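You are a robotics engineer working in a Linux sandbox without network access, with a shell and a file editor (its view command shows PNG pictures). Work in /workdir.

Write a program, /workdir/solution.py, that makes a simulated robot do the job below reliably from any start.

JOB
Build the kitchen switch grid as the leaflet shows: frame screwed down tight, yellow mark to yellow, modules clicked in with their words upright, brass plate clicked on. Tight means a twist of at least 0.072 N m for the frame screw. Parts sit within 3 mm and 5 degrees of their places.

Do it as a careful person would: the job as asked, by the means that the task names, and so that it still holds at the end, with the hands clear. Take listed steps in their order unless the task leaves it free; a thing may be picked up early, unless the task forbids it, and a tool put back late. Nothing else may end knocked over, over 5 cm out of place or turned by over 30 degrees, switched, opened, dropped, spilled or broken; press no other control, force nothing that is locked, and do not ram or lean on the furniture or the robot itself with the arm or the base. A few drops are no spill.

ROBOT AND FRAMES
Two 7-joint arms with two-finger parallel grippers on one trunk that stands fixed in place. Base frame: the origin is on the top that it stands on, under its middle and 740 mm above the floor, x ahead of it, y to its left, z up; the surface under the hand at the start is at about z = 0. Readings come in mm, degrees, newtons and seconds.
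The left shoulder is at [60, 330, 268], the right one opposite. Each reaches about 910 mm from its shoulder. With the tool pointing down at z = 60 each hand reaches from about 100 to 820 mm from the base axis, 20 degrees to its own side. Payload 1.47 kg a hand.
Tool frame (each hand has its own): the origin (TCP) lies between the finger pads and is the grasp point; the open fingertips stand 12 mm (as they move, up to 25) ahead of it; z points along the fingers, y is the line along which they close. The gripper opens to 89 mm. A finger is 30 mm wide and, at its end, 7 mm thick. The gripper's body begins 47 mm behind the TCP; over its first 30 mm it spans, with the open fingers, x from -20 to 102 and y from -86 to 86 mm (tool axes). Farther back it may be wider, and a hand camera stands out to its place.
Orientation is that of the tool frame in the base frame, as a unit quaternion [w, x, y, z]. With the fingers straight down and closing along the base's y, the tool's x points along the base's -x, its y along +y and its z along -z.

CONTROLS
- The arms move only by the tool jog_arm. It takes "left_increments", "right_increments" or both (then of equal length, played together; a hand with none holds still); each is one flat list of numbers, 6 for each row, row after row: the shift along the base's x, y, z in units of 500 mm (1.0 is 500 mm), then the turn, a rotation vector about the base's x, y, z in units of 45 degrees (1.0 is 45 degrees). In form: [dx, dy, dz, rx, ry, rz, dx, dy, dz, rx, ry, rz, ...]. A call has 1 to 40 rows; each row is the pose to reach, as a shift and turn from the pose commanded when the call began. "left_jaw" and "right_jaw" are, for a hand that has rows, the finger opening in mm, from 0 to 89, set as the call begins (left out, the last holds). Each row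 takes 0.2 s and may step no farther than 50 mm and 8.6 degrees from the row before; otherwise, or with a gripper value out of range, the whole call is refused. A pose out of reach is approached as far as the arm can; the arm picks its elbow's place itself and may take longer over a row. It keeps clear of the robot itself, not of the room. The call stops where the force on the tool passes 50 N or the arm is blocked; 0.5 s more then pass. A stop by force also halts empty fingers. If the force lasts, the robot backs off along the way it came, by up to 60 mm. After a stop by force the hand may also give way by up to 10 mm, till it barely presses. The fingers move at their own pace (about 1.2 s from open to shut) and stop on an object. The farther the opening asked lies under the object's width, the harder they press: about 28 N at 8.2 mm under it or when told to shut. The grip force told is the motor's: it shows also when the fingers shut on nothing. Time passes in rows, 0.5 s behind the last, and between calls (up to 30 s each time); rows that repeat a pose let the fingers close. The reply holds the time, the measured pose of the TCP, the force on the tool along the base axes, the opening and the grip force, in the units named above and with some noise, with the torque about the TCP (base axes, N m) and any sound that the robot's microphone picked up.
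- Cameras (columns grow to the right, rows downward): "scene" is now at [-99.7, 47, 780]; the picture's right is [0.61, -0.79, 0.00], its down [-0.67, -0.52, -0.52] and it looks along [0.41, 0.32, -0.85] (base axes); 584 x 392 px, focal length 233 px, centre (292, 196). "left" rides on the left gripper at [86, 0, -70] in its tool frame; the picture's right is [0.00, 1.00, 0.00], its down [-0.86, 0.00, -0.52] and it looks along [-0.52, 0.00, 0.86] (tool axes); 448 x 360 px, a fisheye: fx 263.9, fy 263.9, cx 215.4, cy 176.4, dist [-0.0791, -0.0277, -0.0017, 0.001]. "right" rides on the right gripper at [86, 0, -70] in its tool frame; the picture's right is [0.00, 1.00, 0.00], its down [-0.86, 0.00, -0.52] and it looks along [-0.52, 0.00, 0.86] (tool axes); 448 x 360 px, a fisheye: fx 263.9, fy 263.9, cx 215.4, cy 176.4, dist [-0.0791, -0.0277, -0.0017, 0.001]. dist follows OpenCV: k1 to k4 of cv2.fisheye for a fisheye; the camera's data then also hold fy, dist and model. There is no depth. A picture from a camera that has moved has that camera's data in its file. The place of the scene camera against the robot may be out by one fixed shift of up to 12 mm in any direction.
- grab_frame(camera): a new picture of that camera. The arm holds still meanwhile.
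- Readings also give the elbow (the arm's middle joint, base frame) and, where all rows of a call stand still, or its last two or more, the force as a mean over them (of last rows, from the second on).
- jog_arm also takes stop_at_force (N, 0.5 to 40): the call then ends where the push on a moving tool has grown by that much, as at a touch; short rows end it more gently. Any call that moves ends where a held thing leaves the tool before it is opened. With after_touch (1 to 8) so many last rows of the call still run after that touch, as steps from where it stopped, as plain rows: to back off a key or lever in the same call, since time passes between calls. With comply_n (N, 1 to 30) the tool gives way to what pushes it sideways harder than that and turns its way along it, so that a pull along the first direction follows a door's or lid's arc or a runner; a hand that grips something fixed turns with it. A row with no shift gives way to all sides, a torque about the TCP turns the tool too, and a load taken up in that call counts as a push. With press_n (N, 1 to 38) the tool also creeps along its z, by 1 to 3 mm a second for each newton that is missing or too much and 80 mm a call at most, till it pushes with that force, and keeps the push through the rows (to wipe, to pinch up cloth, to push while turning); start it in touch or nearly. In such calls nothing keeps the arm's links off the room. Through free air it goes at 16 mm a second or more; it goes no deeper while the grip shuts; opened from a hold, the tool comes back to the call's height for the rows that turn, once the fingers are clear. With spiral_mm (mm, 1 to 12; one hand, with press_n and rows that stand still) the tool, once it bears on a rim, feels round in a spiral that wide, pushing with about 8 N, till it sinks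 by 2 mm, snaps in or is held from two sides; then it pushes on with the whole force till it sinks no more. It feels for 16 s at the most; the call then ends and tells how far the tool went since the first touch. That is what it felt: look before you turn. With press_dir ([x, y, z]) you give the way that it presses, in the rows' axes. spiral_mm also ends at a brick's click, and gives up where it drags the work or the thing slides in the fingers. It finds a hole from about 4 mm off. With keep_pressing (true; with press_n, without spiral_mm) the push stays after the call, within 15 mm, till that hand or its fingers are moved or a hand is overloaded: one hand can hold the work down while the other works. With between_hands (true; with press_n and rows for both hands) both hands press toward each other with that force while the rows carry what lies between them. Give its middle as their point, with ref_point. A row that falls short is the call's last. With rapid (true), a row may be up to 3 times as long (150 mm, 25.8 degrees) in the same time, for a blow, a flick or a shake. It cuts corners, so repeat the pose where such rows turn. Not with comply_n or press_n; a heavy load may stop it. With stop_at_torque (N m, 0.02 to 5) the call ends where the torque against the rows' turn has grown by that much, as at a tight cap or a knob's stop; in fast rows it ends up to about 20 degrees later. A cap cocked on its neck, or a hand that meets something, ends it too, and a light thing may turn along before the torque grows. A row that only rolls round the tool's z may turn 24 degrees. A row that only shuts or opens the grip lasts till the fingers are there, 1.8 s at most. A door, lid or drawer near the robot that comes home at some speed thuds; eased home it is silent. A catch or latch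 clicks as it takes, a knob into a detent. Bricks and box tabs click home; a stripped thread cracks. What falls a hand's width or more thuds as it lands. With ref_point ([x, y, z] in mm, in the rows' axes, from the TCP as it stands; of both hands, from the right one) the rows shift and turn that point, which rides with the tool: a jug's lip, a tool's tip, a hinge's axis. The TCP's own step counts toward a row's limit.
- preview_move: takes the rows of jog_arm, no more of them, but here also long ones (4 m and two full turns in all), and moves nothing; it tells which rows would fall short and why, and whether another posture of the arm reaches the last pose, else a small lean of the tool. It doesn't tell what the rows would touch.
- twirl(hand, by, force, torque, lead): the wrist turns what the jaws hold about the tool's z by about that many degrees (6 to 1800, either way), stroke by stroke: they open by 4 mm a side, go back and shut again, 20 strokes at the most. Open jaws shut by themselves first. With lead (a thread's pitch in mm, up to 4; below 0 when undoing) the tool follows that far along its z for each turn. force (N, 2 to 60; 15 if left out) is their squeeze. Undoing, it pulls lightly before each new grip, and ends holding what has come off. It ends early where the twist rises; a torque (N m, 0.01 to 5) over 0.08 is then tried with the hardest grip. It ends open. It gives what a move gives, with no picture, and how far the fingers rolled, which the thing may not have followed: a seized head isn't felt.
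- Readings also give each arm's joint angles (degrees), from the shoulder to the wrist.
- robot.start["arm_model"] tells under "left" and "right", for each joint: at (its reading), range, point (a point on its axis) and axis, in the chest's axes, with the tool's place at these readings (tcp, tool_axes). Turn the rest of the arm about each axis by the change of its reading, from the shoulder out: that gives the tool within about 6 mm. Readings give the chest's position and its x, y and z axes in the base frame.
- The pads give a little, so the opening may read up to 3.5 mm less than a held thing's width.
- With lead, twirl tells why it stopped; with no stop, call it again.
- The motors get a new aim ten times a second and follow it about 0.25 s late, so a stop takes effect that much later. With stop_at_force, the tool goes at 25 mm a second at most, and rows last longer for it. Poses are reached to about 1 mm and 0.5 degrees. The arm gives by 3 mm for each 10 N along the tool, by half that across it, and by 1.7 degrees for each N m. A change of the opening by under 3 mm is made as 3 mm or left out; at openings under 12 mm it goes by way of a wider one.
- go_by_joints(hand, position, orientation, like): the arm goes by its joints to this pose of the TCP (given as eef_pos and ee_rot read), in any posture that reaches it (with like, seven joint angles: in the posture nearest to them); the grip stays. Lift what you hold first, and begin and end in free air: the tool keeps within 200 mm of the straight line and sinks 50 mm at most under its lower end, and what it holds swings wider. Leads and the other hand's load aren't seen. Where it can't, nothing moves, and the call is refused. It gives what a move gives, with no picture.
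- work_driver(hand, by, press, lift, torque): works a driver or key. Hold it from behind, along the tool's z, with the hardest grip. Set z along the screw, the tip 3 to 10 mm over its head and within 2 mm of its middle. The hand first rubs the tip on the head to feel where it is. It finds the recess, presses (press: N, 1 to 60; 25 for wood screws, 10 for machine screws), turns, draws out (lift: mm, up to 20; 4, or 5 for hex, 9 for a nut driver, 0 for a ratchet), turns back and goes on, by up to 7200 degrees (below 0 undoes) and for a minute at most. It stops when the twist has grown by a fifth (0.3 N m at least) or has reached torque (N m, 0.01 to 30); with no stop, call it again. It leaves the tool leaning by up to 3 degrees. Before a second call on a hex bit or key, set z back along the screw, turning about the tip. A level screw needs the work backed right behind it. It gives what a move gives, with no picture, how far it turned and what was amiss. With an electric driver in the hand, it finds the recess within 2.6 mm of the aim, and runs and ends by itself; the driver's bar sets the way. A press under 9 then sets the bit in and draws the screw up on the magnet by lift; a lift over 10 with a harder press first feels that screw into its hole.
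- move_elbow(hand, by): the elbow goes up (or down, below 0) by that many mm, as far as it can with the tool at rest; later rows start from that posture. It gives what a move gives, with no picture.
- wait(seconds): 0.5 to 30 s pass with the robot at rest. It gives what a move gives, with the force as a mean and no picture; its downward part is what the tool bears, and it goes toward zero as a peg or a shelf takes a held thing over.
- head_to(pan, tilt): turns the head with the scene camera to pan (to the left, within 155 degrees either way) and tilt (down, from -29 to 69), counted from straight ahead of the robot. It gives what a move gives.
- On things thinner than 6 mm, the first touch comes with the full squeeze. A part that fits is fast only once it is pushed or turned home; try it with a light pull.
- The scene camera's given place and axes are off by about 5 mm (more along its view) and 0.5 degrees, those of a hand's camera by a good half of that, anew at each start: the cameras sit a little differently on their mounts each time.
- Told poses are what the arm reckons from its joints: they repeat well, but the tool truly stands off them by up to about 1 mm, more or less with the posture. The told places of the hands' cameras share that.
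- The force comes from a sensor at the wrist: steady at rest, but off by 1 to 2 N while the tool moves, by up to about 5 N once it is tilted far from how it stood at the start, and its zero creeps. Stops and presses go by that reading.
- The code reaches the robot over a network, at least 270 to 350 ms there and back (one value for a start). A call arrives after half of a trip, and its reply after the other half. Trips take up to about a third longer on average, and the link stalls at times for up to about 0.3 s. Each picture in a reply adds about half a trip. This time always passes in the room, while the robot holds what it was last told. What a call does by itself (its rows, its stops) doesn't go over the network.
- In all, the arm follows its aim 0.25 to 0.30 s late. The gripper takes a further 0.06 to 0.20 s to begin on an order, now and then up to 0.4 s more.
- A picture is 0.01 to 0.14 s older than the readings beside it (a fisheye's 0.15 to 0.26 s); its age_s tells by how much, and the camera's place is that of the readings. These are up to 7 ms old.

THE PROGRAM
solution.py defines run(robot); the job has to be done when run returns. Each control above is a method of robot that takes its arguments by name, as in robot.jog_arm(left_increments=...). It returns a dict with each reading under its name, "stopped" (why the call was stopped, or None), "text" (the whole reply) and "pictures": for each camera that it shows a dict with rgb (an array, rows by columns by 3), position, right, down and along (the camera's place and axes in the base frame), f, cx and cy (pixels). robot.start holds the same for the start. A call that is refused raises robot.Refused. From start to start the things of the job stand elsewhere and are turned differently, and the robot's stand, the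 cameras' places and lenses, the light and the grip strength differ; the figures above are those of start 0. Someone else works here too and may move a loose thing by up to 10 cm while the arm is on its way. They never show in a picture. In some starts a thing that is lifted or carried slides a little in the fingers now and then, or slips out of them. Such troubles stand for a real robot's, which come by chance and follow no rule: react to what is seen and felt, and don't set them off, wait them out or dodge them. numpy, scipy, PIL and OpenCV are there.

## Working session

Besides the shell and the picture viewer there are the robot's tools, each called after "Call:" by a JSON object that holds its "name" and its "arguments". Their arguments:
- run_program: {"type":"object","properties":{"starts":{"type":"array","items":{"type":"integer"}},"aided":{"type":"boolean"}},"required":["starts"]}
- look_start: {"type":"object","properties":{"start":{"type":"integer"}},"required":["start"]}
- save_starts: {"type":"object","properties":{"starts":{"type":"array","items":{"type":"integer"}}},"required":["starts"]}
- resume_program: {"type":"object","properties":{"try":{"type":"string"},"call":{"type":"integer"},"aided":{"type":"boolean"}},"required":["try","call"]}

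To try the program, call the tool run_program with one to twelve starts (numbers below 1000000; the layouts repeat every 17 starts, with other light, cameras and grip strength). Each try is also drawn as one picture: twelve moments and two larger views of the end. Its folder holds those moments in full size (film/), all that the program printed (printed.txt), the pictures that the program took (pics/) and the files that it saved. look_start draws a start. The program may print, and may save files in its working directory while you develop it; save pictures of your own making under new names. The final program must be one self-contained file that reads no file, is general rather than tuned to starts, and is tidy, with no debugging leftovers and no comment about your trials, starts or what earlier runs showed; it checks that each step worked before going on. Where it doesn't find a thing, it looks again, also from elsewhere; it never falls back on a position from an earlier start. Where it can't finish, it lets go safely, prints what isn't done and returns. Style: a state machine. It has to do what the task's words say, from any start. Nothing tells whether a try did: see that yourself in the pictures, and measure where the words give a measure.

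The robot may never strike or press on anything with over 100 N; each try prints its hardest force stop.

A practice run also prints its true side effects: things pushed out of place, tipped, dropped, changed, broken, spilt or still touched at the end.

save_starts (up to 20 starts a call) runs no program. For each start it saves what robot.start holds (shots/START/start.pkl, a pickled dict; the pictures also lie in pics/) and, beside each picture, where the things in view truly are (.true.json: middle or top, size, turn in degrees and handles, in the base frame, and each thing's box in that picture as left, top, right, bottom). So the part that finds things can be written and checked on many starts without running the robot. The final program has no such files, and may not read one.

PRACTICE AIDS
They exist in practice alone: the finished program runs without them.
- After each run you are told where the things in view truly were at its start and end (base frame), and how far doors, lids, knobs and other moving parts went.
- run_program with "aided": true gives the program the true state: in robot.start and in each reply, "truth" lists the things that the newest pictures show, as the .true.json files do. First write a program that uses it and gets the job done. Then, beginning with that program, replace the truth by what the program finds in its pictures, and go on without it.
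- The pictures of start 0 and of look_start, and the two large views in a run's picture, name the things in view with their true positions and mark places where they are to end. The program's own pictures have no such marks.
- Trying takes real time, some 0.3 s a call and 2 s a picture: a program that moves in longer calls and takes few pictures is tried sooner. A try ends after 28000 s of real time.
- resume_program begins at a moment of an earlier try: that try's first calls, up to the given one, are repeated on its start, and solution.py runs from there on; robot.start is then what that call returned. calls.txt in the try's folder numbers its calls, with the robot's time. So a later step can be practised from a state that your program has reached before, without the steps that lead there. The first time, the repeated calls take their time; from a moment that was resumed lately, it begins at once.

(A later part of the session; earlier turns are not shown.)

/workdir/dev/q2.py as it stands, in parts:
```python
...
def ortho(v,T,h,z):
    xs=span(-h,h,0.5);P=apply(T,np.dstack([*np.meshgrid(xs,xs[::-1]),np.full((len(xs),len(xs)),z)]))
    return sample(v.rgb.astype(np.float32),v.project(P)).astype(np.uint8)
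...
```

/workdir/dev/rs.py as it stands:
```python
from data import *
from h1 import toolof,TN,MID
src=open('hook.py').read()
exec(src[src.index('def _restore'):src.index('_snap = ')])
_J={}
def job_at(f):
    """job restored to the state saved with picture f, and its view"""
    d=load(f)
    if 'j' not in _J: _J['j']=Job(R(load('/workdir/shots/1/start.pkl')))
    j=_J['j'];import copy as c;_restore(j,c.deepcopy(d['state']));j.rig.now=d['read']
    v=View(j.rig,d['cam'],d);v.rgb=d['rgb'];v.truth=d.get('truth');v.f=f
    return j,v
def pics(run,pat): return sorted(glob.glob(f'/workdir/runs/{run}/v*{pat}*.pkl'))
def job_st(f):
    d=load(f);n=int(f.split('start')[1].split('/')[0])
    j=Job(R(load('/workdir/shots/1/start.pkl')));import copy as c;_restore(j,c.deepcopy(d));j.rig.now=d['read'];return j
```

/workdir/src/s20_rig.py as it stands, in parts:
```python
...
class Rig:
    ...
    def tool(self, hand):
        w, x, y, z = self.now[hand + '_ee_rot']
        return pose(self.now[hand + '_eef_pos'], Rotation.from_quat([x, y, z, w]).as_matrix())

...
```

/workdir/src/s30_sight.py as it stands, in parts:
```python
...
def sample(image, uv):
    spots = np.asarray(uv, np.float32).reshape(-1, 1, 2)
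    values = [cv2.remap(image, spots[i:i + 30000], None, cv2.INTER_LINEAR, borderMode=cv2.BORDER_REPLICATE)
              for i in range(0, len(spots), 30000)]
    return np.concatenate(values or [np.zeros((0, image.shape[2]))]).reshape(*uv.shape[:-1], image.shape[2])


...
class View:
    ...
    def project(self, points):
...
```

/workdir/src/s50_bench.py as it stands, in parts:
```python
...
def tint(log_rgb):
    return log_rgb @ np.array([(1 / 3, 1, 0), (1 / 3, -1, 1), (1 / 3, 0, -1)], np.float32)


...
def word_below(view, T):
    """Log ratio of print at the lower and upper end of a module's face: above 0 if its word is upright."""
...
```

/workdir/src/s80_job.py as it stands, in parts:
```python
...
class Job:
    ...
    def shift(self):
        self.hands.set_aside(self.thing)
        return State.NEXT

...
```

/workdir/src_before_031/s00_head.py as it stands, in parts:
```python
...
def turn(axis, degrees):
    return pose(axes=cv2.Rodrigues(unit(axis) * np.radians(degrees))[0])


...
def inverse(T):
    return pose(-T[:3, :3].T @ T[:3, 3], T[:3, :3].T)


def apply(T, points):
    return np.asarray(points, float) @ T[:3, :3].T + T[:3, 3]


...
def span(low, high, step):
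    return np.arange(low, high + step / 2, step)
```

Call:
{"name": "run_program", "arguments": {"starts": [18,19,21,24,26,27,29,30,31,33,20,23], "aided": true}}

```text
start 18: the program ran to its end; ended at 603 s after 219 calls; force stops 0; side effects: none; picture: runs/031_start18/film.png
truly, at the start (base frame, mm): grid frame middle [241.0, 287.0, 28.0], turned -120.0 degrees; frame screw middle [501.0, 34.0, 3.0], turned -77.0 degrees; frame screw middle [517.0, -137.0, 3.0], turned 74.0 degrees; oven switch middle [350.0, -153.0, 13.0], turned 166.0 degrees; hob switch middle [193.0, -143.0, 13.0], turned 61.0 degrees; fridge switch middle [274.0, -203.0, 13.0], turned 59.0 degrees; neon indicator middle [124.0, -232.0, 13.0], turned -4.0 degrees; fuse module middle [146.0, 70.0, 12.0], turned 107.0 degrees; fuse module middle [163.0, 138.0, 12.0], turned -167.0 degrees; brass cover plate middle [505.0, 286.0, 27.0], turned -80.0 degrees; screw block middle [415.0, -165.0, 10.0], turned -90.0 degrees; leaflet middle [655.0, -104.0, 133.0], turned -91.0 degrees; cross screwdriver middle [266.0, -390.0, 15.0], turned 17.0 degrees; batten rest middle [241.0, 287.0, 11.0], turned -120.0 degrees; batten rest middle [505.0, 286.0, 11.0], turned -80.0 degrees
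truly, at the end (base frame, mm): grid frame middle [340.0, 49.0, 56.0], turned -90.0 degrees; frame screw middle [460.0, -77.0, 3.0], turned -120.0 degrees; oven switch middle [350.0, -153.0, 13.0], turned 166.0 degrees; hob switch middle [193.0, -143.0, 13.0], turned 61.0 degrees; fridge switch middle [274.0, -203.0, 13.0], turned 59.0 degrees; neon indicator middle [124.0, -232.0, 13.0], turned -4.0 degrees; fuse module middle [146.0, 70.0, 12.0], turned 107.0 degrees; fuse module middle [163.0, 138.0, 12.0], turned -167.0 degrees; brass cover plate middle [505.0, 286.0, 27.0], turned -80.0 degrees; cross screwdriver middle [266.0, -390.0, 15.0], turned 17.0 degrees; batten rest middle [241.0, 287.0, 11.0], turned -120.0 degrees; batten rest middle [505.0, 286.0, 11.0], turned -80.0 degrees; screw block middle [415.0, -165.0, 10.0], turned -90.0 degrees; masking tape middle [690.0, 630.0, 13.0], turned -90.0 degrees
HAND_OVER: the right arm was stopped on its way: stopped (right hand): the held thing left the tool; the commanded pose is now the measured one
PICK: the right screw looks different each time
PICK: the right screw looks different each time
PICK: the fingers land on something at the right screw
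PICK: the right screw looks different each time
PICK: the right screw looks different each time
PICK: the fingers land on something at the right screw
PICK: the right screw looks different each time
Not done: right screw not fitted, oven switch not fitted, hob switch not fitted, fridge switch not fitted, neon not fitted, middle fuse not fitted, right fuse not fitted, brass plate not fitted, left screw not tight, right screw not tight
sim 602.6 calls 219

start 19: the program ran to its end; ended at 1380 s after 516 calls; force stops 1, the hardest at 50 N; side effects: none; picture: runs/031_start19/film.png
truly, at the start (base frame, mm): grid frame middle [300.0, 282.0, 28.0], turned -114.0 degrees; frame screw middle [303.0, -154.0, 3.0], turned 179.0 degrees; frame screw middle [389.0, 153.0, 3.0], turned -94.0 degrees; oven switch middle [213.0, -13.0, 13.0], turned -20.0 degrees; hob switch middle [498.0, -16.0, 13.0], turned 71.0 degrees; fridge switch middle [346.0, -225.0, 13.0], turned 94.0 degrees; neon indicator middle [218.0, -300.0, 13.0], turned -73.0 degrees; fuse module middle [198.0, -93.0, 12.0], turned 7.0 degrees; fuse module middle [479.0, -83.0, 12.0], turned -50.0 degrees; brass cover plate middle [527.0, 239.0, 27.0], turned -80.0 degrees; screw block middle [415.0, -215.0, 10.0], turned -90.0 degrees; leaflet middle [647.0, -139.0, 133.0], turned -92.0 degrees; batten rest middle [300.0, 282.0, 11.0], turned -114.0 degrees; batten rest middle [527.0, 239.0, 11.0], turned -80.0 degrees; cross screwdriver middle [345.0, -422.0, 15.0], turned -35.0 degrees
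truly, at the end (base frame, mm): grid frame middle [341.0, -1.0, 56.0], turned -90.0 degrees; oven switch middle [372.0, 30.0, 59.0], turned -90.0 degrees; hob switch middle [372.0, -1.0, 59.0], turned -90.0 degrees; fridge switch middle [372.0, -32.0, 60.0], turned -90.0 degrees; neon indicator middle [310.0, 30.0, 59.0], turned 90.0 degrees; fuse module middle [310.0, -1.0, 58.0], turned -90.0 degrees; fuse module middle [310.0, -32.0, 58.0], turned -90.0 degrees; brass cover plate middle [341.0, -1.0, 67.0], turned -90.0 degrees; cross screwdriver middle [347.0, -420.0, 15.0], turned -32.0 degrees; batten rest middle [300.0, 282.0, 11.0], turned -114.0 degrees; screw block middle [415.0, -215.0, 10.0], turned -90.0 degrees; batten rest middle [527.0, 239.0, 11.0], turned -80.0 degrees; masking tape middle [690.0, 580.0, 13.0], turned -90.0 degrees
PICK: the left hand was stopped: stopped in row 6 (left hand): the held thing left the tool; the commanded pose is now the measured one
The switch grid is built.
sim 1379.6 calls 516

start 21: the program ran to its end; ended at 1304 s after 485 calls; force stops 0; side effects: none; picture: runs/031_start21/film.png
truly, at the start (base frame, mm): grid frame middle [189.0, 181.0, 28.0], turned -119.0 degrees; frame screw middle [217.0, -218.0, 3.0], turned 123.0 degrees; frame screw middle [478.0, -253.0, 3.0], turned -82.0 degrees; oven switch middle [205.0, -380.0, 13.0], turned -44.0 degrees; hob switch middle [211.0, -295.0, 13.0], turned 102.0 degrees; fridge switch middle [321.0, -303.0, 13.0], turned 70.0 degrees; neon indicator middle [480.0, -137.0, 13.0], turned -56.0 degrees; fuse module middle [344.0, -232.0, 12.0], turned 89.0 degrees; fuse module middle [213.0, -21.0, 12.0], turned 137.0 degrees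; brass cover plate middle [489.0, 228.0, 27.0], turned -79.0 degrees; screw block middle [415.0, -265.0, 10.0], turned -90.0 degrees; leaflet middle [625.0, -170.0, 133.0], turned -92.0 degrees; batten rest middle [489.0, 228.0, 11.0], turned -79.0 degrees; batten rest middle [189.0, 181.0, 11.0], turned -119.0 degrees; cross screwdriver middle [383.0, -470.0, 15.0], turned -29.0 degrees
truly, at the end (base frame, mm): grid frame middle [340.0, -50.0, 56.0], turned -90.0 degrees; oven switch middle [371.0, -19.0, 59.0], turned -90.0 degrees; hob switch middle [371.0, -50.0, 59.0], turned -89.0 degrees; fridge switch middle [371.0, -81.0, 59.0], turned -90.0 degrees; neon indicator middle [309.0, -19.0, 59.0], turned -90.0 degrees; fuse module middle [309.0, -50.0, 58.0], turned -90.0 degrees; fuse module middle [309.0, -81.0, 58.0], turned 90.0 degrees; brass cover plate middle [340.0, -50.0, 67.0], turned -90.0 degrees; cross screwdriver middle [385.0, -470.0, 15.0], turned -29.0 degrees; screw block middle [415.0, -265.0, 10.0], turned -90.0 degrees; batten rest middle [489.0, 228.0, 11.0], turned -78.0 degrees; masking tape middle [690.0, 530.0, 13.0], turned -90.0 degrees
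The switch grid is built.
sim 1303.7 calls 485

start 24: the program ran to its end; ended at 1467 s after 545 calls; force stops 0; side effects: none; picture: runs/031_start24/film.png
truly, at the start (base frame, mm): grid frame middle [226.0, 159.0, 28.0], turned -66.0 degrees; frame screw middle [492.0, -103.0, 3.0], turned -78.0 degrees; frame screw middle [162.0, -33.0, 3.0], turned -165.0 degrees; oven switch middle [486.0, -268.0, 13.0], turned -26.0 degrees; hob switch middle [334.0, -221.0, 13.0], turned -50.0 degrees; fridge switch middle [121.0, -123.0, 13.0], turned -2.0 degrees; neon indicator middle [180.0, -452.0, 13.0], turned -150.0 degrees; fuse module middle [234.0, -328.0, 12.0], turned -19.0 degrees; fuse module middle [485.0, -189.0, 12.0], turned -158.0 degrees; brass cover plate middle [481.0, 226.0, 27.0], turned -118.0 degrees; cross screwdriver middle [429.0, -447.0, 15.0], turned -30.0 degrees; screw block middle [415.0, -265.0, 10.0], turned -90.0 degrees; batten rest middle [226.0, 159.0, 11.0], turned -66.0 degrees; leaflet middle [628.0, -141.0, 133.0], turned -90.0 degrees; batten rest middle [481.0, 226.0, 11.0], turned -118.0 degrees
truly, at the end (base frame, mm): grid frame middle [341.0, -51.0, 56.0], turned -90.0 degrees; oven switch middle [372.0, -19.0, 59.0], turned -90.0 degrees; hob switch middle [372.0, -50.0, 60.0], turned -90.0 degrees; fridge switch middle [372.0, -81.0, 59.0], turned -90.0 degrees; neon indicator middle [310.0, -20.0, 59.0], turned -90.0 degrees; fuse module middle [310.0, -82.0, 58.0], turned -90.0 degrees; fuse module middle [310.0, -51.0, 58.0], turned 90.0 degrees; brass cover plate middle [341.0, -51.0, 67.0], turned -90.0 degrees; cross screwdriver middle [431.0, -444.0, 15.0], turned -27.0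 degrees; screw block middle [415.0, -265.0, 10.0], turned -90.0 degrees; batten rest middle [481.0, 226.0, 11.0], turned -118.0 degrees; masking tape middle [690.0, 530.0, 13.0], turned -90.0 degrees
PICK: the fingers close to 0.0 mm on the left screw
PICK: the left screw is not where it was
The switch grid is built.
sim 1467.3 calls 542

start 26: the program ran to its end; ended at 695 s after 265 calls; force stops 0; side effects: none; picture: runs/031_start26/film.png
truly, at the start (base frame, mm): grid frame middle [273.0, 315.0, 28.0], turned -72.0 degrees; frame screw middle [67.0, -46.0, 3.0], turned 122.0 degrees; frame screw middle [358.0, -257.0, 3.0], turned -179.0 degrees; oven switch middle [193.0, -315.0, 13.0], turned 101.0 degrees; hob switch middle [146.0, 17.0, 13.0], turned 177.0 degrees; fridge switch middle [68.0, -208.0, 13.0], turned -66.0 degrees; neon indicator middle [233.0, -206.0, 13.0], turned -165.0 degrees; fuse module middle [208.0, 141.0, 12.0], turned -72.0 degrees; fuse module middle [308.0, -194.0, 12.0], turned -109.0 degrees; brass cover plate middle [542.0, 247.0, 27.0], turned -90.0 degrees; cross screwdriver middle [354.0, -363.0, 15.0], turned -6.0 degrees; screw block middle [415.0, -165.0, 10.0], turned -90.0 degrees; leaflet middle [581.0, -66.0, 133.0], turned -87.0 degrees; batten rest middle [542.0, 247.0, 11.0], turned -90.0 degrees; batten rest middle [273.0, 315.0, 11.0], turned -72.0 degrees
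truly, at the end (base frame, mm): grid frame middle [340.0, 51.0, 56.0], turned -90.0 degrees; frame screw middle [74.0, -25.0, 3.0], turned 131.0 degrees; frame screw middle [340.0, 106.0, 54.0], turned 71.0 degrees; oven switch middle [193.0, -315.0, 13.0], turned 101.0 degrees; hob switch middle [146.0, 17.0, 13.0], turned 177.0 degrees; fridge switch middle [68.0, -208.0, 13.0], turned -66.0 degrees; neon indicator middle [233.0, -206.0, 13.0], turned -165.0 degrees; fuse module middle [208.0, 141.0, 12.0], turned -72.0 degrees; fuse module middle [308.0, -194.0, 12.0], turned -109.0 degrees; brass cover plate middle [542.0, 247.0, 27.0], turned -90.0 degrees; cross screwdriver middle [354.0, -363.0, 15.0], turned -6.0 degrees; batten rest middle [273.0, 315.0, 11.0], turned -72.0 degrees; batten rest middle [542.0, 247.0, 11.0], turned -90.0 degrees; screw block middle [415.0, -165.0, 10.0], turned -90.0 degrees; masking tape middle [690.0, 630.0, 13.0], turned -90.0 degrees
PICK: the fingers close to 4.1 mm on the right screw
PICK: the fingers close to 4.1 mm on the right screw
PICK: no hand gets at the right screw
PICK: the right screw looks different each time
PICK: no hand gets at the right screw
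PICK: no hand gets at the right screw
PICK: no hand gets at the right screw
PICK: no hand gets at the right screw
Not done: right screw not fitted, oven switch not fitted, hob switch not fitted, fridge switch not fitted, neon not fitted, middle fuse not fitted, right fuse not fitted, brass plate not fitted, left screw not tight, right screw not tight
sim 695.0 calls 265

start 27: the program ran to its end; ended at 1450 s after 539 calls; force stops 0; side effects: none; picture: runs/031_start27/film.png
truly, at the start (base frame, mm): grid frame middle [164.0, 72.0, 28.0], turned -103.0 degrees; frame screw middle [333.0, -461.0, 3.0], turned 114.0 degrees; frame screw middle [135.0, -175.0, 3.0], turned -14.0 degrees; oven switch middle [478.0, -404.0, 13.0], turned 161.0 degrees; hob switch middle [350.0, -318.0, 13.0], turned 104.0 degrees; fridge switch middle [227.0, -334.0, 13.0], turned -85.0 degrees; neon indicator middle [295.0, -406.0, 13.0], turned -105.0 degrees; fuse module middle [185.0, -110.0, 12.0], turned 38.0 degrees; fuse module middle [185.0, -258.0, 12.0], turned 123.0 degrees; brass cover plate middle [515.0, 85.0, 27.0], turned -101.0 degrees; cross screwdriver middle [276.0, -584.0, 15.0], turned -5.0 degrees; batten rest middle [515.0, 85.0, 11.0], turned -101.0 degrees; leaflet middle [638.0, -235.0, 133.0], turned -96.0 degrees
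truly, at the end (base frame, mm): grid frame middle [339.0, -150.0, 56.0], turned -90.0 degrees; oven switch middle [371.0, -119.0, 59.0], turned -90.0 degrees; hob switch middle [371.0, -150.0, 60.0], turned -90.0 degrees; fridge switch middle [371.0, -181.0, 60.0], turned -90.0 degrees; neon indicator middle [309.0, -119.0, 59.0], turned -90.0 degrees; fuse module middle [309.0, -150.0, 58.0], turned -90.0 degrees; fuse module middle [308.0, -181.0, 58.0], turned -90.0 degrees; brass cover plate middle [339.0, -150.0, 67.0], turned -90.0 degrees; cross screwdriver middle [273.0, -584.0, 15.0], turned -7.0 degrees; screw block middle [415.0, -365.0, 10.0], turned -90.0 degrees; leaflet middle [638.0, -235.0, 133.0], turned -96.0 degrees; masking tape middle [690.0, 430.0, 13.0], turned -90.0 degrees
The switch grid is built.
sim 1449.7 calls 533

start 29: the program ran to its end; ended at 359 s after 173 calls; force stops 0; side effects: none; picture: runs/031_start29/film.png
truly, at the start (base frame, mm): grid frame middle [252.0, 213.0, 28.0], turned -110.0 degrees; frame screw middle [512.0, -79.0, 3.0], turned -42.0 degrees; frame screw middle [513.0, -141.0, 3.0], turned -2.0 degrees; oven switch middle [397.0, -199.0, 13.0], turned -54.0 degrees; hob switch middle [215.0, -17.0, 13.0], turned 54.0 degrees; fridge switch middle [141.0, -67.0, 13.0], turned 71.0 degrees; neon indicator middle [231.0, -211.0, 13.0], turned 65.0 degrees; fuse module middle [196.0, -435.0, 12.0], turned -12.0 degrees; fuse module middle [486.0, 3.0, 12.0], turned -4.0 degrees; brass cover plate middle [491.0, 187.0, 27.0], turned -75.0 degrees; screw block middle [415.0, -265.0, 10.0], turned -90.0 degrees; leaflet middle [642.0, -143.0, 133.0], turned -91.0 degrees; cross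 screwdriver middle [364.0, -433.0, 15.0], turned -16.0 degrees; batten rest middle [252.0, 213.0, 11.0], turned -110.0 degrees; batten rest middle [491.0, 187.0, 11.0], turned -75.0 degrees
truly, at the end (base frame, mm): grid frame middle [340.0, -51.0, 56.0], turned -90.0 degrees; frame screw middle [512.0, -79.0, 3.0], turned -42.0 degrees; frame screw middle [513.0, -141.0, 3.0], turned -2.0 degrees; oven switch middle [397.0, -199.0, 13.0], turned -54.0 degrees; hob switch middle [215.0, -17.0, 13.0], turned 54.0 degrees; fridge switch middle [141.0, -67.0, 13.0], turned 71.0 degrees; neon indicator middle [231.0, -211.0, 13.0], turned 65.0 degrees; fuse module middle [196.0, -435.0, 12.0], turned -12.0 degrees; fuse module middle [486.0, 3.0, 12.0], turned -4.0 degrees; brass cover plate middle [491.0, 187.0, 27.0], turned -75.0 degrees; cross screwdriver middle [364.0, -433.0, 15.0], turned -16.0 degrees; screw block middle [415.0, -265.0, 10.0], turned -90.0 degrees; batten rest middle [252.0, 213.0, 11.0], turned -110.0 degrees; masking tape middle [690.0, 530.0, 13.0], turned -90.0 degrees; batten rest middle [491.0, 187.0, 11.0], turned -75.0 degrees
FIT: the right hand was stopped: stopped in row 2 (right hand): the held thing left the tool; the commanded pose is now the measured one
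PICK: the fingers close to 0.0 mm on the frame
PICK: the frame is not where it was
PICK: the frame is not where it was
PICK: the frame is not where it was
PICK: the frame is not where it was
PICK: the frame is not where it was
PICK: the frame is not where it was
Not done: frame not fitted, left screw not fitted, right screw not fitted, oven switch not fitted, hob switch not fitted, fridge switch not fitted, neon not fitted, middle fuse not fitted, right fuse not fitted, brass plate not fitted, left screw not tight, right screw not tight
sim 359.1 calls 169

start 30: the program ran to its end; ended at 642 s after 319 calls; force stops 0; side effects: none; picture: runs/031_start30/film.png
truly, at the start (base frame, mm): grid frame middle [255.0, 188.0, 28.0], turned -58.0 degrees; frame screw middle [180.0, -137.0, 3.0], turned -117.0 degrees; frame screw middle [464.0, -221.0, 3.0], turned 7.0 degrees; oven switch middle [502.0, -292.0, 13.0], turned -147.0 degrees; hob switch middle [481.0, -132.0, 13.0], turned -132.0 degrees; fridge switch middle [248.0, -303.0, 13.0], turned 124.0 degrees; neon indicator middle [321.0, -318.0, 13.0], turned -8.0 degrees; fuse module middle [308.0, -195.0, 12.0], turned 107.0 degrees; fuse module middle [68.0, -175.0, 12.0], turned -79.0 degrees; brass cover plate middle [536.0, 106.0, 27.0], turned -91.0 degrees; screw block middle [415.0, -265.0, 10.0], turned -90.0 degrees; cross screwdriver middle [313.0, -475.0, 15.0], turned 7.0 degrees; batten rest middle [536.0, 106.0, 11.0], turned -91.0 degrees; leaflet middle [660.0, -199.0, 133.0], turned -92.0 degrees; batten rest middle [255.0, 188.0, 11.0], turned -58.0 degrees
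truly, at the end (base frame, mm): grid frame middle [340.0, -51.0, 56.0], turned -90.0 degrees; frame screw middle [275.0, 119.0, 3.0], turned 5.0 degrees; frame screw middle [464.0, -221.0, 3.0], turned 7.0 degrees; oven switch middle [502.0, -292.0, 13.0], turned -147.0 degrees; hob switch middle [481.0, -132.0, 13.0], turned -132.0 degrees; fridge switch middle [248.0, -303.0, 13.0], turned 124.0 degrees; neon indicator middle [321.0, -318.0, 13.0], turned -8.0 degrees; fuse module middle [308.0, -195.0, 12.0], turned 107.0 degrees; fuse module middle [68.0, -175.0, 12.0], turned -79.0 degrees; brass cover plate middle [536.0, 106.0, 27.0], turned -91.0 degrees; cross screwdriver middle [313.0, -475.0, 15.0], turned 7.0 degrees; screw block middle [415.0, -265.0, 10.0], turned -90.0 degrees; masking tape middle [690.0, 530.0, 13.0], turned -90.0 degrees; batten rest middle [255.0, 189.0, 11.0], turned -58.0 degrees
HAND_OVER: the left screw has slipped out of the fingers
PICK: no hand gets at the left screw
PICK: no hand gets at the left screw
PICK: no hand gets at the left screw
PICK: no hand gets at the left screw
PICK: no hand gets at the left screw
PICK: no hand gets at the left screw
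PICK: the left screw looks different each time
Not done: left screw not fitted, right screw not fitted, oven switch not fitted, hob switch not fitted, fridge switch not fitted, neon not fitted, middle fuse not fitted, right fuse not fitted, brass plate not fitted, left screw not tight, right screw not tight
sim 641.6 calls 295

start 31: the program ran to its end; ended at 1261 s after 471 calls; force stops 0; side effects: none; picture: runs/031_start31/film.png
truly, at the start (base frame, mm): grid frame middle [250.0, 354.0, 28.0], turned -98.0 degrees; frame screw middle [503.0, 152.0, 3.0], turned 54.0 degrees; frame screw middle [219.0, -90.0, 3.0], turned -25.0 degrees; oven switch middle [132.0, -189.0, 13.0], turned -151.0 degrees; hob switch middle [306.0, -152.0, 13.0], turned -20.0 degrees; fridge switch middle [161.0, 68.0, 13.0], turned -25.0 degrees; neon indicator middle [263.0, -24.0, 13.0], turned 94.0 degrees; fuse module middle [179.0, 176.0, 12.0], turned 40.0 degrees; fuse module middle [178.0, -19.0, 12.0], turned -80.0 degrees; brass cover plate middle [460.0, 401.0, 27.0], turned -101.0 degrees; screw block middle [415.0, -65.0, 10.0], turned -90.0 degrees; batten rest middle [460.0, 401.0, 11.0], turned -101.0 degrees; batten rest middle [250.0, 354.0, 11.0], turned -98.0 degrees; leaflet middle [650.0, 77.0, 133.0], turned -86.0 degrees; cross screwdriver middle [391.0, -297.0, 15.0], turned -9.0 degrees
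truly, at the end (base frame, mm): grid frame middle [340.0, 150.0, 56.0], turned -90.0 degrees; oven switch middle [371.0, 181.0, 59.0], turned -90.0 degrees; hob switch middle [371.0, 150.0, 59.0], turned -89.0 degrees; fridge switch middle [372.0, 119.0, 59.0], turned -90.0 degrees; neon indicator middle [309.0, 180.0, 59.0], turned -90.0 degrees; fuse module middle [309.0, 149.0, 58.0], turned -90.0 degrees; fuse module middle [310.0, 118.0, 58.0], turned -90.0 degrees; brass cover plate middle [340.0, 150.0, 67.0], turned -89.0 degrees; batten rest middle [461.0, 402.0, 11.0], turned -101.0 degrees; batten rest middle [250.0, 354.0, 11.0], turned -98.0 degrees; cross screwdriver middle [393.0, -296.0, 15.0], turned -8.0 degrees
The switch grid is built.
sim 1261.2 calls 470

start 33: the program ran to its end; ended at 1406 s after 521 calls; force stops 0; side effects: none; picture: runs/031_start33/film.png
truly, at the start (base frame, mm): grid frame middle [190.0, 140.0, 28.0], turned -59.0 degrees; frame screw middle [217.0, -159.0, 3.0], turned -145.0 degrees; frame screw middle [464.0, -392.0, 3.0], turned 2.0 degrees; oven switch middle [498.0, -164.0, 13.0], turned 4.0 degrees; hob switch middle [347.0, -209.0, 13.0], turned 5.0 degrees; fridge switch middle [146.0, -137.0, 13.0], turned -40.0 degrees; neon indicator middle [271.0, -369.0, 13.0], turned -97.0 degrees; fuse module middle [201.0, -325.0, 12.0], turned 75.0 degrees; fuse module middle [342.0, -288.0, 12.0], turned 47.0 degrees; brass cover plate middle [503.0, 188.0, 27.0], turned -99.0 degrees; screw block middle [415.0, -265.0, 10.0], turned -90.0 degrees; cross screwdriver middle [237.0, -454.0, 15.0], turned 1.0 degrees; leaflet middle [647.0, -172.0, 133.0], turned -89.0 degrees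; batten rest middle [503.0, 188.0, 11.0], turned -99.0 degrees; batten rest middle [190.0, 140.0, 11.0], turned -59.0 degrees
truly, at the end (base frame, mm): grid frame middle [340.0, -51.0, 56.0], turned -90.0 degrees; oven switch middle [372.0, -19.0, 59.0], turned -90.0 degrees; hob switch middle [372.0, -50.0, 59.0], turned -90.0 degrees; fridge switch middle [372.0, -81.0, 60.0], turned -90.0 degrees; neon indicator middle [310.0, -20.0, 59.0], turned -90.0 degrees; fuse module middle [310.0, -82.0, 58.0], turned -90.0 degrees; fuse module middle [310.0, -51.0, 58.0], turned -89.0 degrees; brass cover plate middle [340.0, -51.0, 67.0], turned -90.0 degrees; cross screwdriver middle [239.0, -456.0, 15.0], turned 0.0 degrees; screw block middle [415.0, -265.0, 10.0], turned -90.0 degrees; masking tape middle [690.0, 530.0, 13.0], turned -90.0 degrees; batten rest middle [504.0, 188.0, 11.0], turned -99.0 degrees
PICK: the fingers close to 0.0 mm on the right screw
PICK: the right screw is not where it was
PICK: the right screw looks different each time
The switch grid is built.
sim 1405.4 calls 519

start 20: the program ran to its end; ended at 1480 s after 561 calls; force stops 0; side effects: none; picture: runs/031_start20/film.png
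truly, at the start (base frame, mm): grid frame middle [295.0, 185.0, 28.0], turned -117.0 degrees; frame screw middle [352.0, -349.0, 3.0], turned -22.0 degrees; frame screw middle [470.0, -345.0, 3.0], turned -160.0 degrees; oven switch middle [119.0, -220.0, 13.0], turned -55.0 degrees; hob switch middle [140.0, -140.0, 13.0], turned -61.0 degrees; fridge switch middle [256.0, -220.0, 13.0], turned -121.0 degrees; neon indicator middle [434.0, -395.0, 13.0], turned -4.0 degrees; fuse module middle [189.0, -230.0, 12.0], turned 169.0 degrees; fuse module middle [476.0, 44.0, 12.0], turned 19.0 degrees; brass cover plate middle [542.0, 188.0, 27.0], turned -73.0 degrees; screw block middle [415.0, -265.0, 10.0], turned -90.0 degrees; batten rest middle [295.0, 185.0, 11.0], turned -117.0 degrees; leaflet middle [661.0, -199.0, 133.0], turned -89.0 degrees; batten rest middle [542.0, 188.0, 11.0], turned -73.0 degrees; cross screwdriver middle [209.0, -463.0, 15.0], turned -30.0 degrees
truly, at the end (base frame, mm): grid frame middle [340.0, -50.0, 56.0], turned -89.0 degrees; oven switch middle [371.0, -19.0, 60.0], turned -90.0 degrees; hob switch middle [371.0, -50.0, 60.0], turned -90.0 degrees; fridge switch middle [372.0, -81.0, 60.0], turned -89.0 degrees; neon indicator middle [309.0, -19.0, 59.0], turned -90.0 degrees; fuse module middle [310.0, -50.0, 58.0], turned -90.0 degrees; fuse module middle [310.0, -82.0, 58.0], turned -90.0 degrees; brass cover plate middle [340.0, -50.0, 67.0], turned -89.0 degrees; cross screwdriver middle [209.0, -462.0, 15.0], turned -31.0 degrees; screw block middle [415.0, -265.0, 10.0], turned -90.0 degrees; masking tape middle [690.0, 530.0, 13.0], turned -90.0 degrees; batten rest middle [295.0, 185.0, 11.0], turned -117.0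 degrees
HAND_OVER: the right arm was stopped on its way: stopped (right hand): the held thing left the tool; the commanded pose is now the measured one
PICK: the right hand was stopped: stopped in row 6 (right hand): the held thing left the tool; the commanded pose is now the measured one
The switch grid is built.
sim 1480.2 calls 555

start 23: the program ran to its end; ended at 1332 s after 481 calls; force stops 0; side effects: none; picture: runs/031_start23/film.png
truly, at the start (base frame, mm): grid frame middle [227.0, 267.0, 28.0], turned -115.0 degrees; frame screw middle [270.0, -315.0, 3.0], turned -144.0 degrees; frame screw middle [130.0, -243.0, 3.0], turned 84.0 degrees; oven switch middle [222.0, -82.0, 13.0], turned -85.0 degrees; hob switch middle [156.0, -148.0, 13.0], turned 134.0 degrees; fridge switch middle [168.0, 41.0, 13.0], turned 27.0 degrees; neon indicator middle [337.0, -149.0, 13.0], turned -94.0 degrees; fuse module middle [397.0, -246.0, 12.0], turned 163.0 degrees; fuse module middle [491.0, 29.0, 12.0], turned -157.0 degrees; brass cover plate middle [475.0, 320.0, 27.0], turned -68.0 degrees; leaflet middle [638.0, -50.0, 133.0], turned -90.0 degrees; screw block middle [415.0, -165.0, 10.0], turned -90.0 degrees; batten rest middle [475.0, 320.0, 11.0], turned -68.0 degrees; batten rest middle [227.0, 267.0, 11.0], turned -115.0 degrees; cross screwdriver middle [335.0, -373.0, 15.0], turned 9.0 degrees
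truly, at the end (base frame, mm): grid frame middle [341.0, 50.0, 56.0], turned -90.0 degrees; oven switch middle [372.0, 81.0, 59.0], turned -90.0 degrees; hob switch middle [372.0, 50.0, 59.0], turned -90.0 degrees; fridge switch middle [372.0, 19.0, 59.0], turned -90.0 degrees; neon indicator middle [310.0, 81.0, 60.0], turned -90.0 degrees; fuse module middle [310.0, 19.0, 58.0], turned -90.0 degrees; fuse module middle [310.0, 50.0, 58.0], turned -90.0 degrees; brass cover plate middle [341.0, 50.0, 67.0], turned -90.0 degrees; cross screwdriver middle [334.0, -374.0, 15.0], turned 8.0 degrees; batten rest middle [475.0, 320.0, 11.0], turned -68.0 degrees; batten rest middle [227.0, 267.0, 11.0], turned -115.0 degrees; screw block middle [415.0, -165.0, 10.0], turned -90.0 degrees; masking tape middle [690.0, 630.0, 13.0], turned -90.0 degrees
The switch grid is built.
sim 1331.9 calls 480
```

```bash
cd /workdir/dev; for r in ../runs/031_start{19,21,24,27,31,33,20,23} ../runs/028_start{0,3,5,8,11,15}; do echo -n "$(basename $r): "; grep -E "^== fit_(oven|hob|fridge|neon|middle|right)[sf ]|word" $r/log.txt | grep -v screw | sed -e 's/== fit_\([a-z]\{4\}\).*/| \1/' -e 's/ *word//' | tr '\n' ' '; echo; done; grep -n "50 N\|passes\|force on" ../runs/031_start19/log.txt | cut -c1-300
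```

```text
031_start19: | oven  1.89 | hobs  1.26 | frid  0.73 | neon  0.76 | midd  0.48 | righ  0.88 
031_start21: | oven  1.71 | hobs  2.93 | frid  0.16 | neon  0.94 | midd  -0.15 | righ  -0.23 
031_start24: | oven  1.95 | hobs  2.3 | frid  1.44 | neon  0.63 | midd  -0.5 | righ  0.34 
031_start27: | oven  1.61 | hobs  2.47 | frid  2.19 | neon  0.69 | midd  0.78 | righ  0.39 
031_start31: | oven  1.76 | hobs  2.59 | frid  0.76 | neon  0.81 | midd  0.31 | righ  0.01 
031_start33: | oven  1.77 | hobs  2.49 | frid  1.05 | neon  0.34 | midd  1.07 | righ  0.54 
031_start20: | oven  1.16 | hobs  2.56 | frid  1.36 | neon  0.14 | midd  1.45 | righ  1.47 
031_start23: | oven  1.87 | hobs  2.14 | frid  1.23 | neon  0.92 | midd  0.51 | righ  0.93 
028_start0: | oven  2.33 | hobs  2.25 | frid  1.55 | neon  0.83 | midd  1.31 | righ | righ  1.29 
028_start3: | oven  1.45 | hobs  2.68 | frid  1.25 | neon  0.27 | midd  1.31 | righ  1.38 
028_start5: | oven  1.64 | hobs  1.96 | frid  1.14 | neon  0.77 | midd  1.13 | righ  0.43 
028_start8: | oven  0.95 | hobs  1.37 | frid  0.88 | neon  0.51 | midd  0.47 | righ  0.08 
028_start11: | oven  1.73 | hobs  2.59 | frid  1.15 | neon  0.3 | midd  0.38 | righ  0.37 
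028_start15: | oven  1.53 | hobs  1.83 | frid | frid | frid | frid  1.09 | neon  1.24 | midd  0.28 | righ  0.55 
66:  59 t150 jog_a r {'stop_at_force': 3, 'd': [0.0, 0.0, -24.0, -0.0, 0.0, 0.0]} [310.3, 1.7, 85.9] F [-0.2, 0.3, 1.2] Tz -0.05 w 39.9 stopped in row 10 (right hand): the force on the tool changed by as much as was asked; the commanded pose now  
80:  70 t175 jog_a l {'stop_at_force': 2, 'd': [-0.0, 0.0, -11.0, 0.0, 0.0, 0.0]} [400.8, 146.7, 25.2] F [-0.2, 0.4, 0.5] Tz -0.03 w 16.4 stopped in row 10 (left hand): the force on the tool changed by as much as was asked; the commanded pose now l 
94:  82 t201 jog_a r {'stop_at_force': 2.5, 'd': [-12.3, 10.3, -17.9, -0.0, -0.0, 0.0]} [260.6, -86.2, 160.7] F [0.3, -0.2, 1.1] Tz -0.01 w 0.0 stopped in row 22 (right hand): the force on the tool changed by as much as was asked; the commanded pose now  
112:  98 t230 jog_a r {'stop_at_force': 3, 'd': [0.0, 0.0, -31.0, -0.0, -0.0, 0.0]} [342.0, 56.3, 92.6] F [-0.2, 0.0, 1.1] Tz -0.01 w 8.8 stopped in row 15 (right hand): the force on the tool changed by as much as was asked; the commanded pose now  
117:  102 t244 jog_a r {'stop_at_force': 2, 'd': [0.0, 0.0, -12.0, 0.0, 0.0, 0.0]} [341.3, 56.1, 87.7] F [-0.4, -0.3, 1.0] Tz -0.01 w 19.9 stopped in row 10 (right hand): the force on the tool changed by as much as was asked; the commanded pose now  
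133:  115 t386 jog_a r {'stop_at_force': 2, 'd': [0.0, 0.0, -11.0, 0.0, 0.0, 0.0]} [296.9, -165.0, 25.6] F [-0.8, -0.2, 0.9] Tz 0.0 w 14.7 stopped in row 9 (right hand): the force on the tool changed by as much as was asked; the commanded pose now l 
146:  126 t413 jog_a l {'stop_at_force': 2.5, 'd': [12.2, -10.3, -17.9, -0.0, -0.0, 0.0]} [220.4, -54.9, 160.9] F [-0.1, -0.1, 0.1] Tz -0.01 w 0.0 stopped in row 22 (left hand): the force on the tool changed by as much as was asked; the commanded pose now l 
165:  143 t449 jog_a l {'stop_at_force': 3, 'd': [0.0, 0.0, -31.0, 0.0, 0.0, -0.0]} [340.3, -56.8, 89.4] F [0.1, -0.7, 0.6] Tz 0.0 w 8.8 stopped in row 17 (left hand): the force on the tool changed by as much as was asked; the commanded pose now l 
169:  146 t455 jog_a l {'stop_at_force': 2, 'd': [0.0, 0.0, -12.0, 0.0, 0.0, 0.0]} [341.1, -56.0, 87.0] F [0.0, -0.4, 0.2] Tz -0.01 w 19.6 stopped in row 10 (left hand): the force on the tool changed by as much as was asked; the commanded pose now l 
247:  213 t728 jog_a r {'stop_at_force': 2.5, 'd': [0.0, 0.0, -21.0, 0.0, 0.0, 0.0]} [319.0, -402.8, 27.2] F [-0.7, -0.1, 1.2] Tz 0.0 w 32.5 stopped in row 13 (right hand): the force on the tool changed by as much as was asked; the commanded pose now  
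266:  227 t760 jog_a l {'stop_at_force': 2.5, 'd': [0.0, 0.0, -21.0, 0.0, 0.0, 0.0]} [179.2, 74.8, 29.1] F [-0.5, -0.4, 0.2] Tz -0.03 w 42.0 stopped in row 12 (left hand): the force on the tool changed by as much as was asked; the commanded pose now l 
308:  260 t835 jog_a l {'stop_at_force': 3, 'd': [0.0, 0.0, -32.0, -0.0, 0.0, -0.0]} [371.3, 29.0, 106.2] F [0.3, -2.3, -1.1] Tz -0.03 w 31.8 stopped in row 9 (left hand): the force on the tool changed by as much as was asked; the commanded pose now li 
355:  299 t918 jog_a l {'stop_at_force': 3, 'd': [0.0, 0.0, -32.0, 0.0, -0.0, -0.0]} [371.9, -0.1, 109.2] F [-0.5, -1.2, 0.2] Tz -0.05 w 31.8 stopped in row 8 (left hand): the force on the tool changed by as much as was asked; the commanded pose now li 
408:  343 t1009 jog_a l {'stop_at_force': 3, 'd': [0.0, 0.0, -32.0, 0.0, -0.0, -0.0]} [372.1, -31.0, 110.3] F [-0.1, -1.0, -0.1] Tz -0.03 w 31.8 stopped in row 11 (left hand): the force on the tool changed by as much as was asked; the commanded pose now l 
411:  346 t1015 jog_a l {'press_n': 26, 'comply_n': 3, 'd': [0.0, 0.0, 0.0, 0.0, 0.0, 0.0]} [372.0, -30.4, 95.7] F [-0.4, -0.7, 0.3] Tz -0.02 w 31.8 stopped in row 4 (left hand): the force on the tool passed its limit at 50 N (the readings are from after the  heard: snap
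479:  398 t1131 jog_a r {'stop_at_force': 3, 'd': [0.0, 0.0, -32.0, 0.0, -0.0, 0.0]} [310.1, 29.3, 110.5] F [-0.2, -0.2, 1.3] Tz -0.02 w 31.8 stopped in row 8 (right hand): the force on the tool changed by as much as was asked; the commanded pose now l 
525:  436 t1211 jog_a r {'stop_at_force': 3, 'd': [0.0, 0.0, -32.0, 0.0, -0.0, -0.0]} [310.2, -1.5, 106.7] F [0.0, -0.9, 1.2] Tz 0.0 w 31.8 stopped in row 10 (right hand): the force on the tool changed by as much as was asked; the commanded pose now  
570:  473 t1292 jog_a l {'stop_at_force': 3, 'd': [0.0, 0.0, -32.0, 0.0, 0.0, -0.0]} [310.0, -32.7, 107.8] F [0.0, -0.8, -0.5] Tz -0.03 w 31.8 stopped in row 11 (left hand): the force on the tool changed by as much as was asked; the commanded pose now l 
603:  501 t1348 jog_a l {'stop_at_force': 3, 'd': [0.0, 0.0, -24.0, 0.0, -0.0, 0.0]} [372.4, -0.7, 103.0] F [-0.7, 0.0, -0.2] Tz -0.03 w 38.1 stopped in row 10 (left hand): the force on the tool changed by as much as was asked; the commanded pose now l 
610:  507 t1361 jog_a l {'stop_at_force': 3, 'd': [0.0, 0.0, -16.0, 0.0, 0.0, 0.0]} [340.9, 0.1, 96.6] F [-0.7, -0.6, 0.0] Tz -0.04 w 0.0 stopped in row 14 (left hand): the force on the tool changed by as much as was asked; the commanded pose now l 
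```

```bash
cd /workdir/dev; cat > q4.py <<'E'
from rs import *
import cv2,sys
rows=[]
for run in sys.argv[1:]:
  row=[]
  for nm in ('ovenswitch','hobswitch','fridgeswitch','neon','middlefuse','rightfuse'):
    fs=pics(run,'_fit_'+nm)
    j,v=job_at(fs[0]);t=j.thing;T=j.rig.tool(t.hand)@t.in_hand
    im=ortho(v,T@shift(z=12.5),15,22,0.16)
    cv2.putText(im,'%s %.2f'%(run[-2:],word_below(v,T)),(2,14),0,0.5,(0,255,0),1)
    row.append(im)
  rows.append(np.hstack(row))
if len(rows)%2: rows.append(rows[0]*0)
cv2.imwrite('a.png',np.vstack([np.hstack(rows[i:i+1]) for i in range(0,len(rows))])[...,::-1])
E
python3 q4.py 031_start19 031_start21 031_start24 031_start27
```

```text
(no output)
```

View /workdir/dev/a.png

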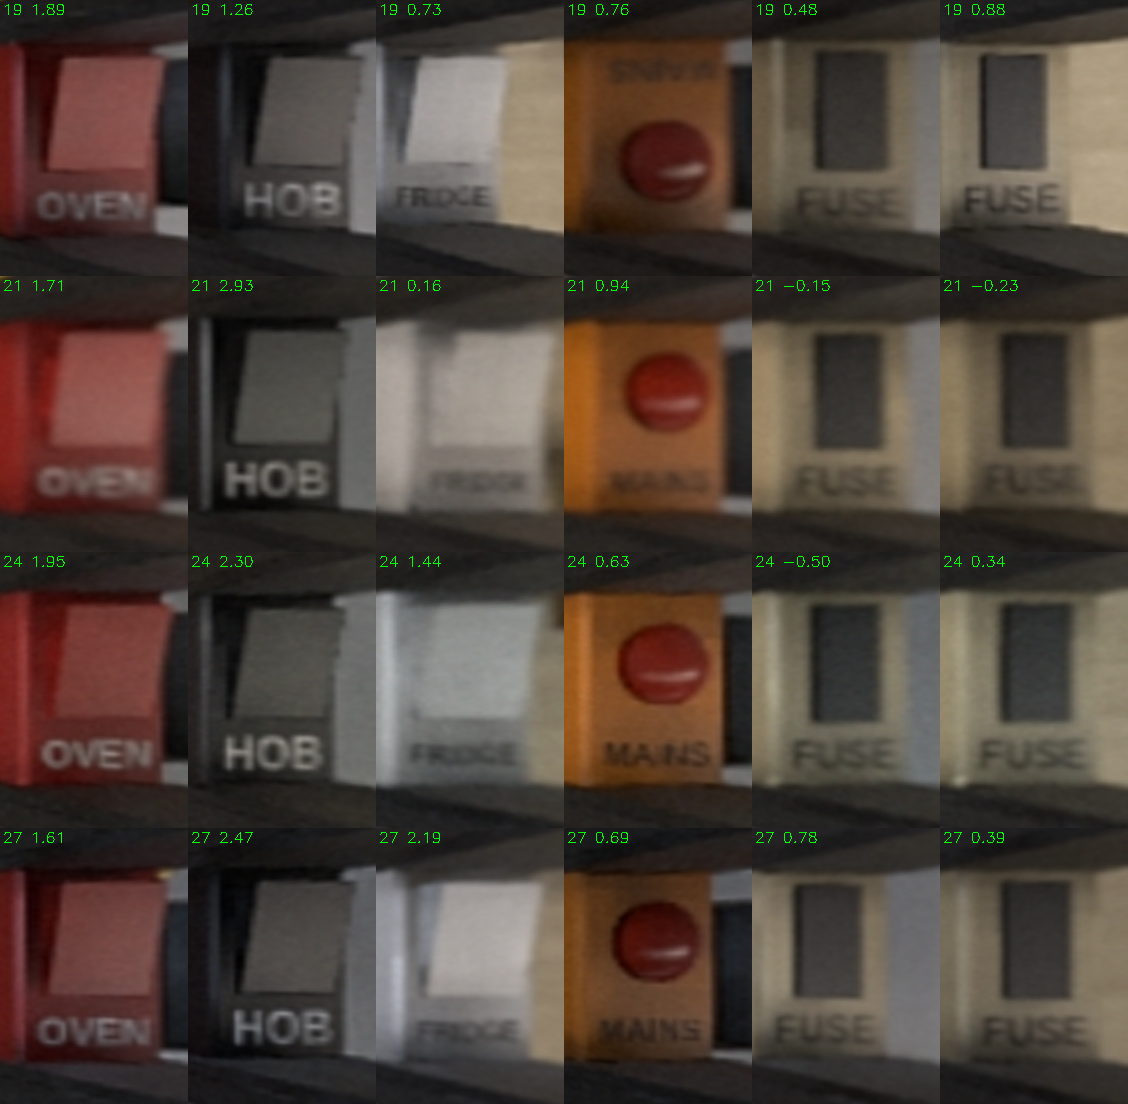

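```bash
cd /workdir/dev; cat > q5.py <<'E'
from rs import *
import cv2,sys,collections
D=collections.defaultdict(list)
for run in sorted(glob.glob('/workdir/runs/02[6-8]_*')+glob.glob('/workdir/runs/031_*')):
  run=run.split('/')[-1]
  for nm in ('ovenswitch','hobswitch','fridgeswitch','neon','middlefuse','rightfuse'):
    fs=pics(run,'_fit_'+nm)
    if not fs: continue
    try: j,v=job_at(fs[0])
    except Exception as e: continue
    t=j.thing
    if t.hand!=v.camera: continue
    T=j.rig.tool(t.hand)@t.in_hand
    if run=='031_start19' and nm=='neon': T=T@turn(Z,180)
    D[nm[-4:] if 'fuse' in nm else nm].append((run,v,T))
def patch(v,T,xs,ys):
    return sample(v.image,v.project(apply(T,[[(x,y,12.5) for x in xs] for y in ys])))
def cues(v,T):
    away=-np.sign(apply(inverse(T),v.eye)[0])
    xs=span(-3,3,0.5)+1.5*away
    p=lambda a,b:np.median(tint(np.log(patch(v,T,xs,span(a,b,0.5)))).reshape(-1,3),0)
    boss=p(5.5,7)-p(-7,-5.5)
    st=[np.linalg.norm(p(*sorted((s*1.5,s*3)))-p(*sorted((s*5.8,s*7)))) for s in (-1,1)]
    ink=[]
    for s in (-1,1):
        r=patch(v,T,span(-7,7,0.35),s*span(9.5,12.5,0.5)).mean((0,2))
        ink.append(np.percentile(np.abs(2*r[3:-3]-r[6:]-r[:-6]),45))
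    return [*boss,st[0]-st[1],np.log(ink[0]/ink[1])]
for k,L in D.items():
    C=np.array([cues(v,T) for _,v,T in L]);print(k,len(L))
    for q in (0,10,50,100): print('  ',q,np.percentile(C,q,axis=0))
    C=np.array([cues(v,T@shift(dx,dy)) for _,v,T in L for dx in(-3,3) for dy in (-.8,.8)]);print('   off min',C.min(0),'max',C.max(0))
E
python3 q5.py
```

```text
ovenswitch 17
   0 [-0.58 -0.08 -0.01 -0.14 -0.16]
   10 [-0.19 -0.07 -0.01 -0.08  0.17]
   50 [0.12 0.02 0.01 0.15 1.56]
   100 [0.3  0.25 0.05 0.34 2.53]
   off min [-0.76 -0.11 -0.01 -0.52 -0.75] max [0.37 0.58 0.06 0.38 2.81]
hobswitch 17
   0 [-0.21 -0.   -0.01 -0.09 -0.02]
   10 [-0.11 -0.   -0.01 -0.05  0.62]
   50 [0.09 0.   0.   0.11 2.04]
   100 [0.33 0.02 0.03 0.36 3.91]
   off min [-0.88 -0.03 -0.07 -0.78 -0.48] max [0.37 0.03 0.05 0.41 4.11]
fridgeswitch 17
   0 [-0.19 -0.01 -0.01 -0.07 -1.14]
   10 [-0.09 -0.01 -0.01 -0.06 -0.19]
   50 [ 0.12 -0.   -0.    0.12  0.44]
   100 [0.28 0.01 0.02 0.28 1.28]
   off min [-0.39 -0.03 -0.08 -0.33 -1.41] max [0.32 0.06 0.03 0.31 1.61]
neon 16
   0 [-1.08 -0.38 -0.35 -0.54 -0.1 ]
   10 [-0.84  0.1  -0.29 -0.42  0.37]
   50 [-0.6   0.6  -0.18  0.    1.57]
   100 [0.06 0.7  0.32 0.32 2.26]
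   off min [-1.1  -0.49 -0.37 -0.85 -1.01] max [0.37 0.82 0.38 0.58 2.46]
fuse 32
   0 [-0.62 -0.05 -0.15 -0.1  -0.64]
   10 [-0.59 -0.04 -0.12 -0.05 -0.02]
   50 [-0.21 -0.01 -0.06  0.09  0.77]
   100 [0.15 0.02 0.03 0.61 2.11]
   off min [-0.77 -0.06 -0.17 -0.14 -1.03] max [0.2  0.04 0.08 0.67 2.3 ]
```

```bash
cd /workdir/dev; sed -i "s/v.truth=d.get('truth');v.f=f$/v.truth=d.get('truth');v.f=f;v.mounts=dict(v.mounts)/" rs.py; grep -n "v.mounts" rs.py; python3 q5.py
```

```text
11:    v=View(j.rig,d['cam'],d);v.rgb=d['rgb'];v.truth=d.get('truth');v.f=f;v.mounts=dict(v.mounts)
ovenswitch 17
   0 [ 0.15 -0.13 -0.03  0.13  1.43]
   10 [ 0.18 -0.09 -0.01  0.16  1.67]
   50 [ 0.27 -0.04  0.02  0.25  2.33]
   100 [0.44 0.03 0.06 0.37 3.35]
   off min [ 0.12 -0.16 -0.04  0.07  0.76] max [0.57 0.07 0.07 0.46 3.51]
hobswitch 17
   0 [ 0.1  -0.01 -0.    0.03  1.76]
   10 [ 0.13 -0.01  0.    0.11  1.88]
   50 [0.29 0.01 0.02 0.26 3.14]
   100 [0.35 0.02 0.05 0.39 4.09]
   off min [-0.2  -0.01 -0.01 -0.02  0.51] max [0.37 0.04 0.06 0.4  4.06]
fridgeswitch 17
   0 [ 0.01 -0.01 -0.01  0.03 -1.24]
   10 [ 0.12 -0.01 -0.    0.09  0.15]
   50 [ 0.2  -0.    0.01  0.18  0.98]
   100 [0.31 0.01 0.03 0.31 1.8 ]
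   off min [-0.01 -0.02 -0.05 -0.04 -2.17] max [0.32 0.02 0.04 0.29 2.01]
neon 16
   0 [-0.87 -0.22 -0.38 -0.85 -0.88]
   10 [-0.76  0.33 -0.34 -0.6   0.24]
   50 [-0.56  0.63 -0.18 -0.36  0.96]
   100 [0.41 0.72 0.26 0.1  2.48]
   off min [-0.95 -0.42 -0.44 -0.81 -1.54] max [0.68 0.81 0.25 0.41 2.37]
fuse 32
   0 [-0.72 -0.06 -0.15 -0.5  -1.53]
   10 [-0.67 -0.05 -0.14  0.35  0.51]
   50 [-0.58 -0.04 -0.11  0.43  1.2 ]
   100 [0.52 0.07 0.16 0.67 2.26]
   off min [-0.79 -0.07 -0.18 -0.5  -1.31] max [0.52 0.07 0.15 0.68 2.24]
```

```bash
cd /workdir/dev; cat >> q5.py <<'E'
ims=[]
for k,L in D.items():
    for run,v,T in L:
        c=cues(v,T)
        if (k=='fuse' and (c[0]>-0.4 or c[4]<0.3)) or (k=='neon' and c[1]<0.45) or (k=='fridgeswitch' and (c[0]<0.13 or c[4]<0.2)) or (k=='hobswitch' and c[0]<0.14):
            im=ortho(v,T@shift(z=12.5),15,22,0.16);cv2.putText(im,run.replace('start',''),(2,14),0,0.5,(0,255,0),1);ims.append(im);print(run,k,np.array(c))
while len(ims)%6: ims.append(ims[0]*0)
cv2.imwrite('a.png',np.vstack([np.hstack(ims[i:i+6]) for i in range(0,len(ims),6)])[...,::-1])
E
python3 q5.py | tail -n +31
```

```text
027_start5 hobswitch [ 0.13 -0.    0.03  0.03  2.1 ]
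028_start0 hobswitch [0.1  0.02 0.03 0.1  4.09]
028_start15 hobswitch [0.13 0.02 0.05 0.12 3.15]
027_start1 fridgeswitch [ 0.01  0.    0.01  0.03 -1.24]
028_start11 fridgeswitch [ 0.12 -0.    0.01  0.13  1.8 ]
028_start6 fridgeswitch [0.11 0.01 0.01 0.11 0.65]
031_start21 fridgeswitch [ 0.2  -0.01 -0.01  0.18  0.02]
027_start5 neon [ 0.41 -0.22  0.26  0.08 -0.88]
031_start19 neon [-0.29  0.18 -0.37  0.1   0.51]
027_start5 fuse [ 0.52  0.07  0.16 -0.5  -1.53]
027_start5 fuse [ 0.24  0.04  0.12 -0.27 -0.8 ]
028_start8 fuse [-0.53 -0.03 -0.1   0.38  0.29]
031_start19 fuse [-0.37 -0.   -0.01  0.23  1.19]
```

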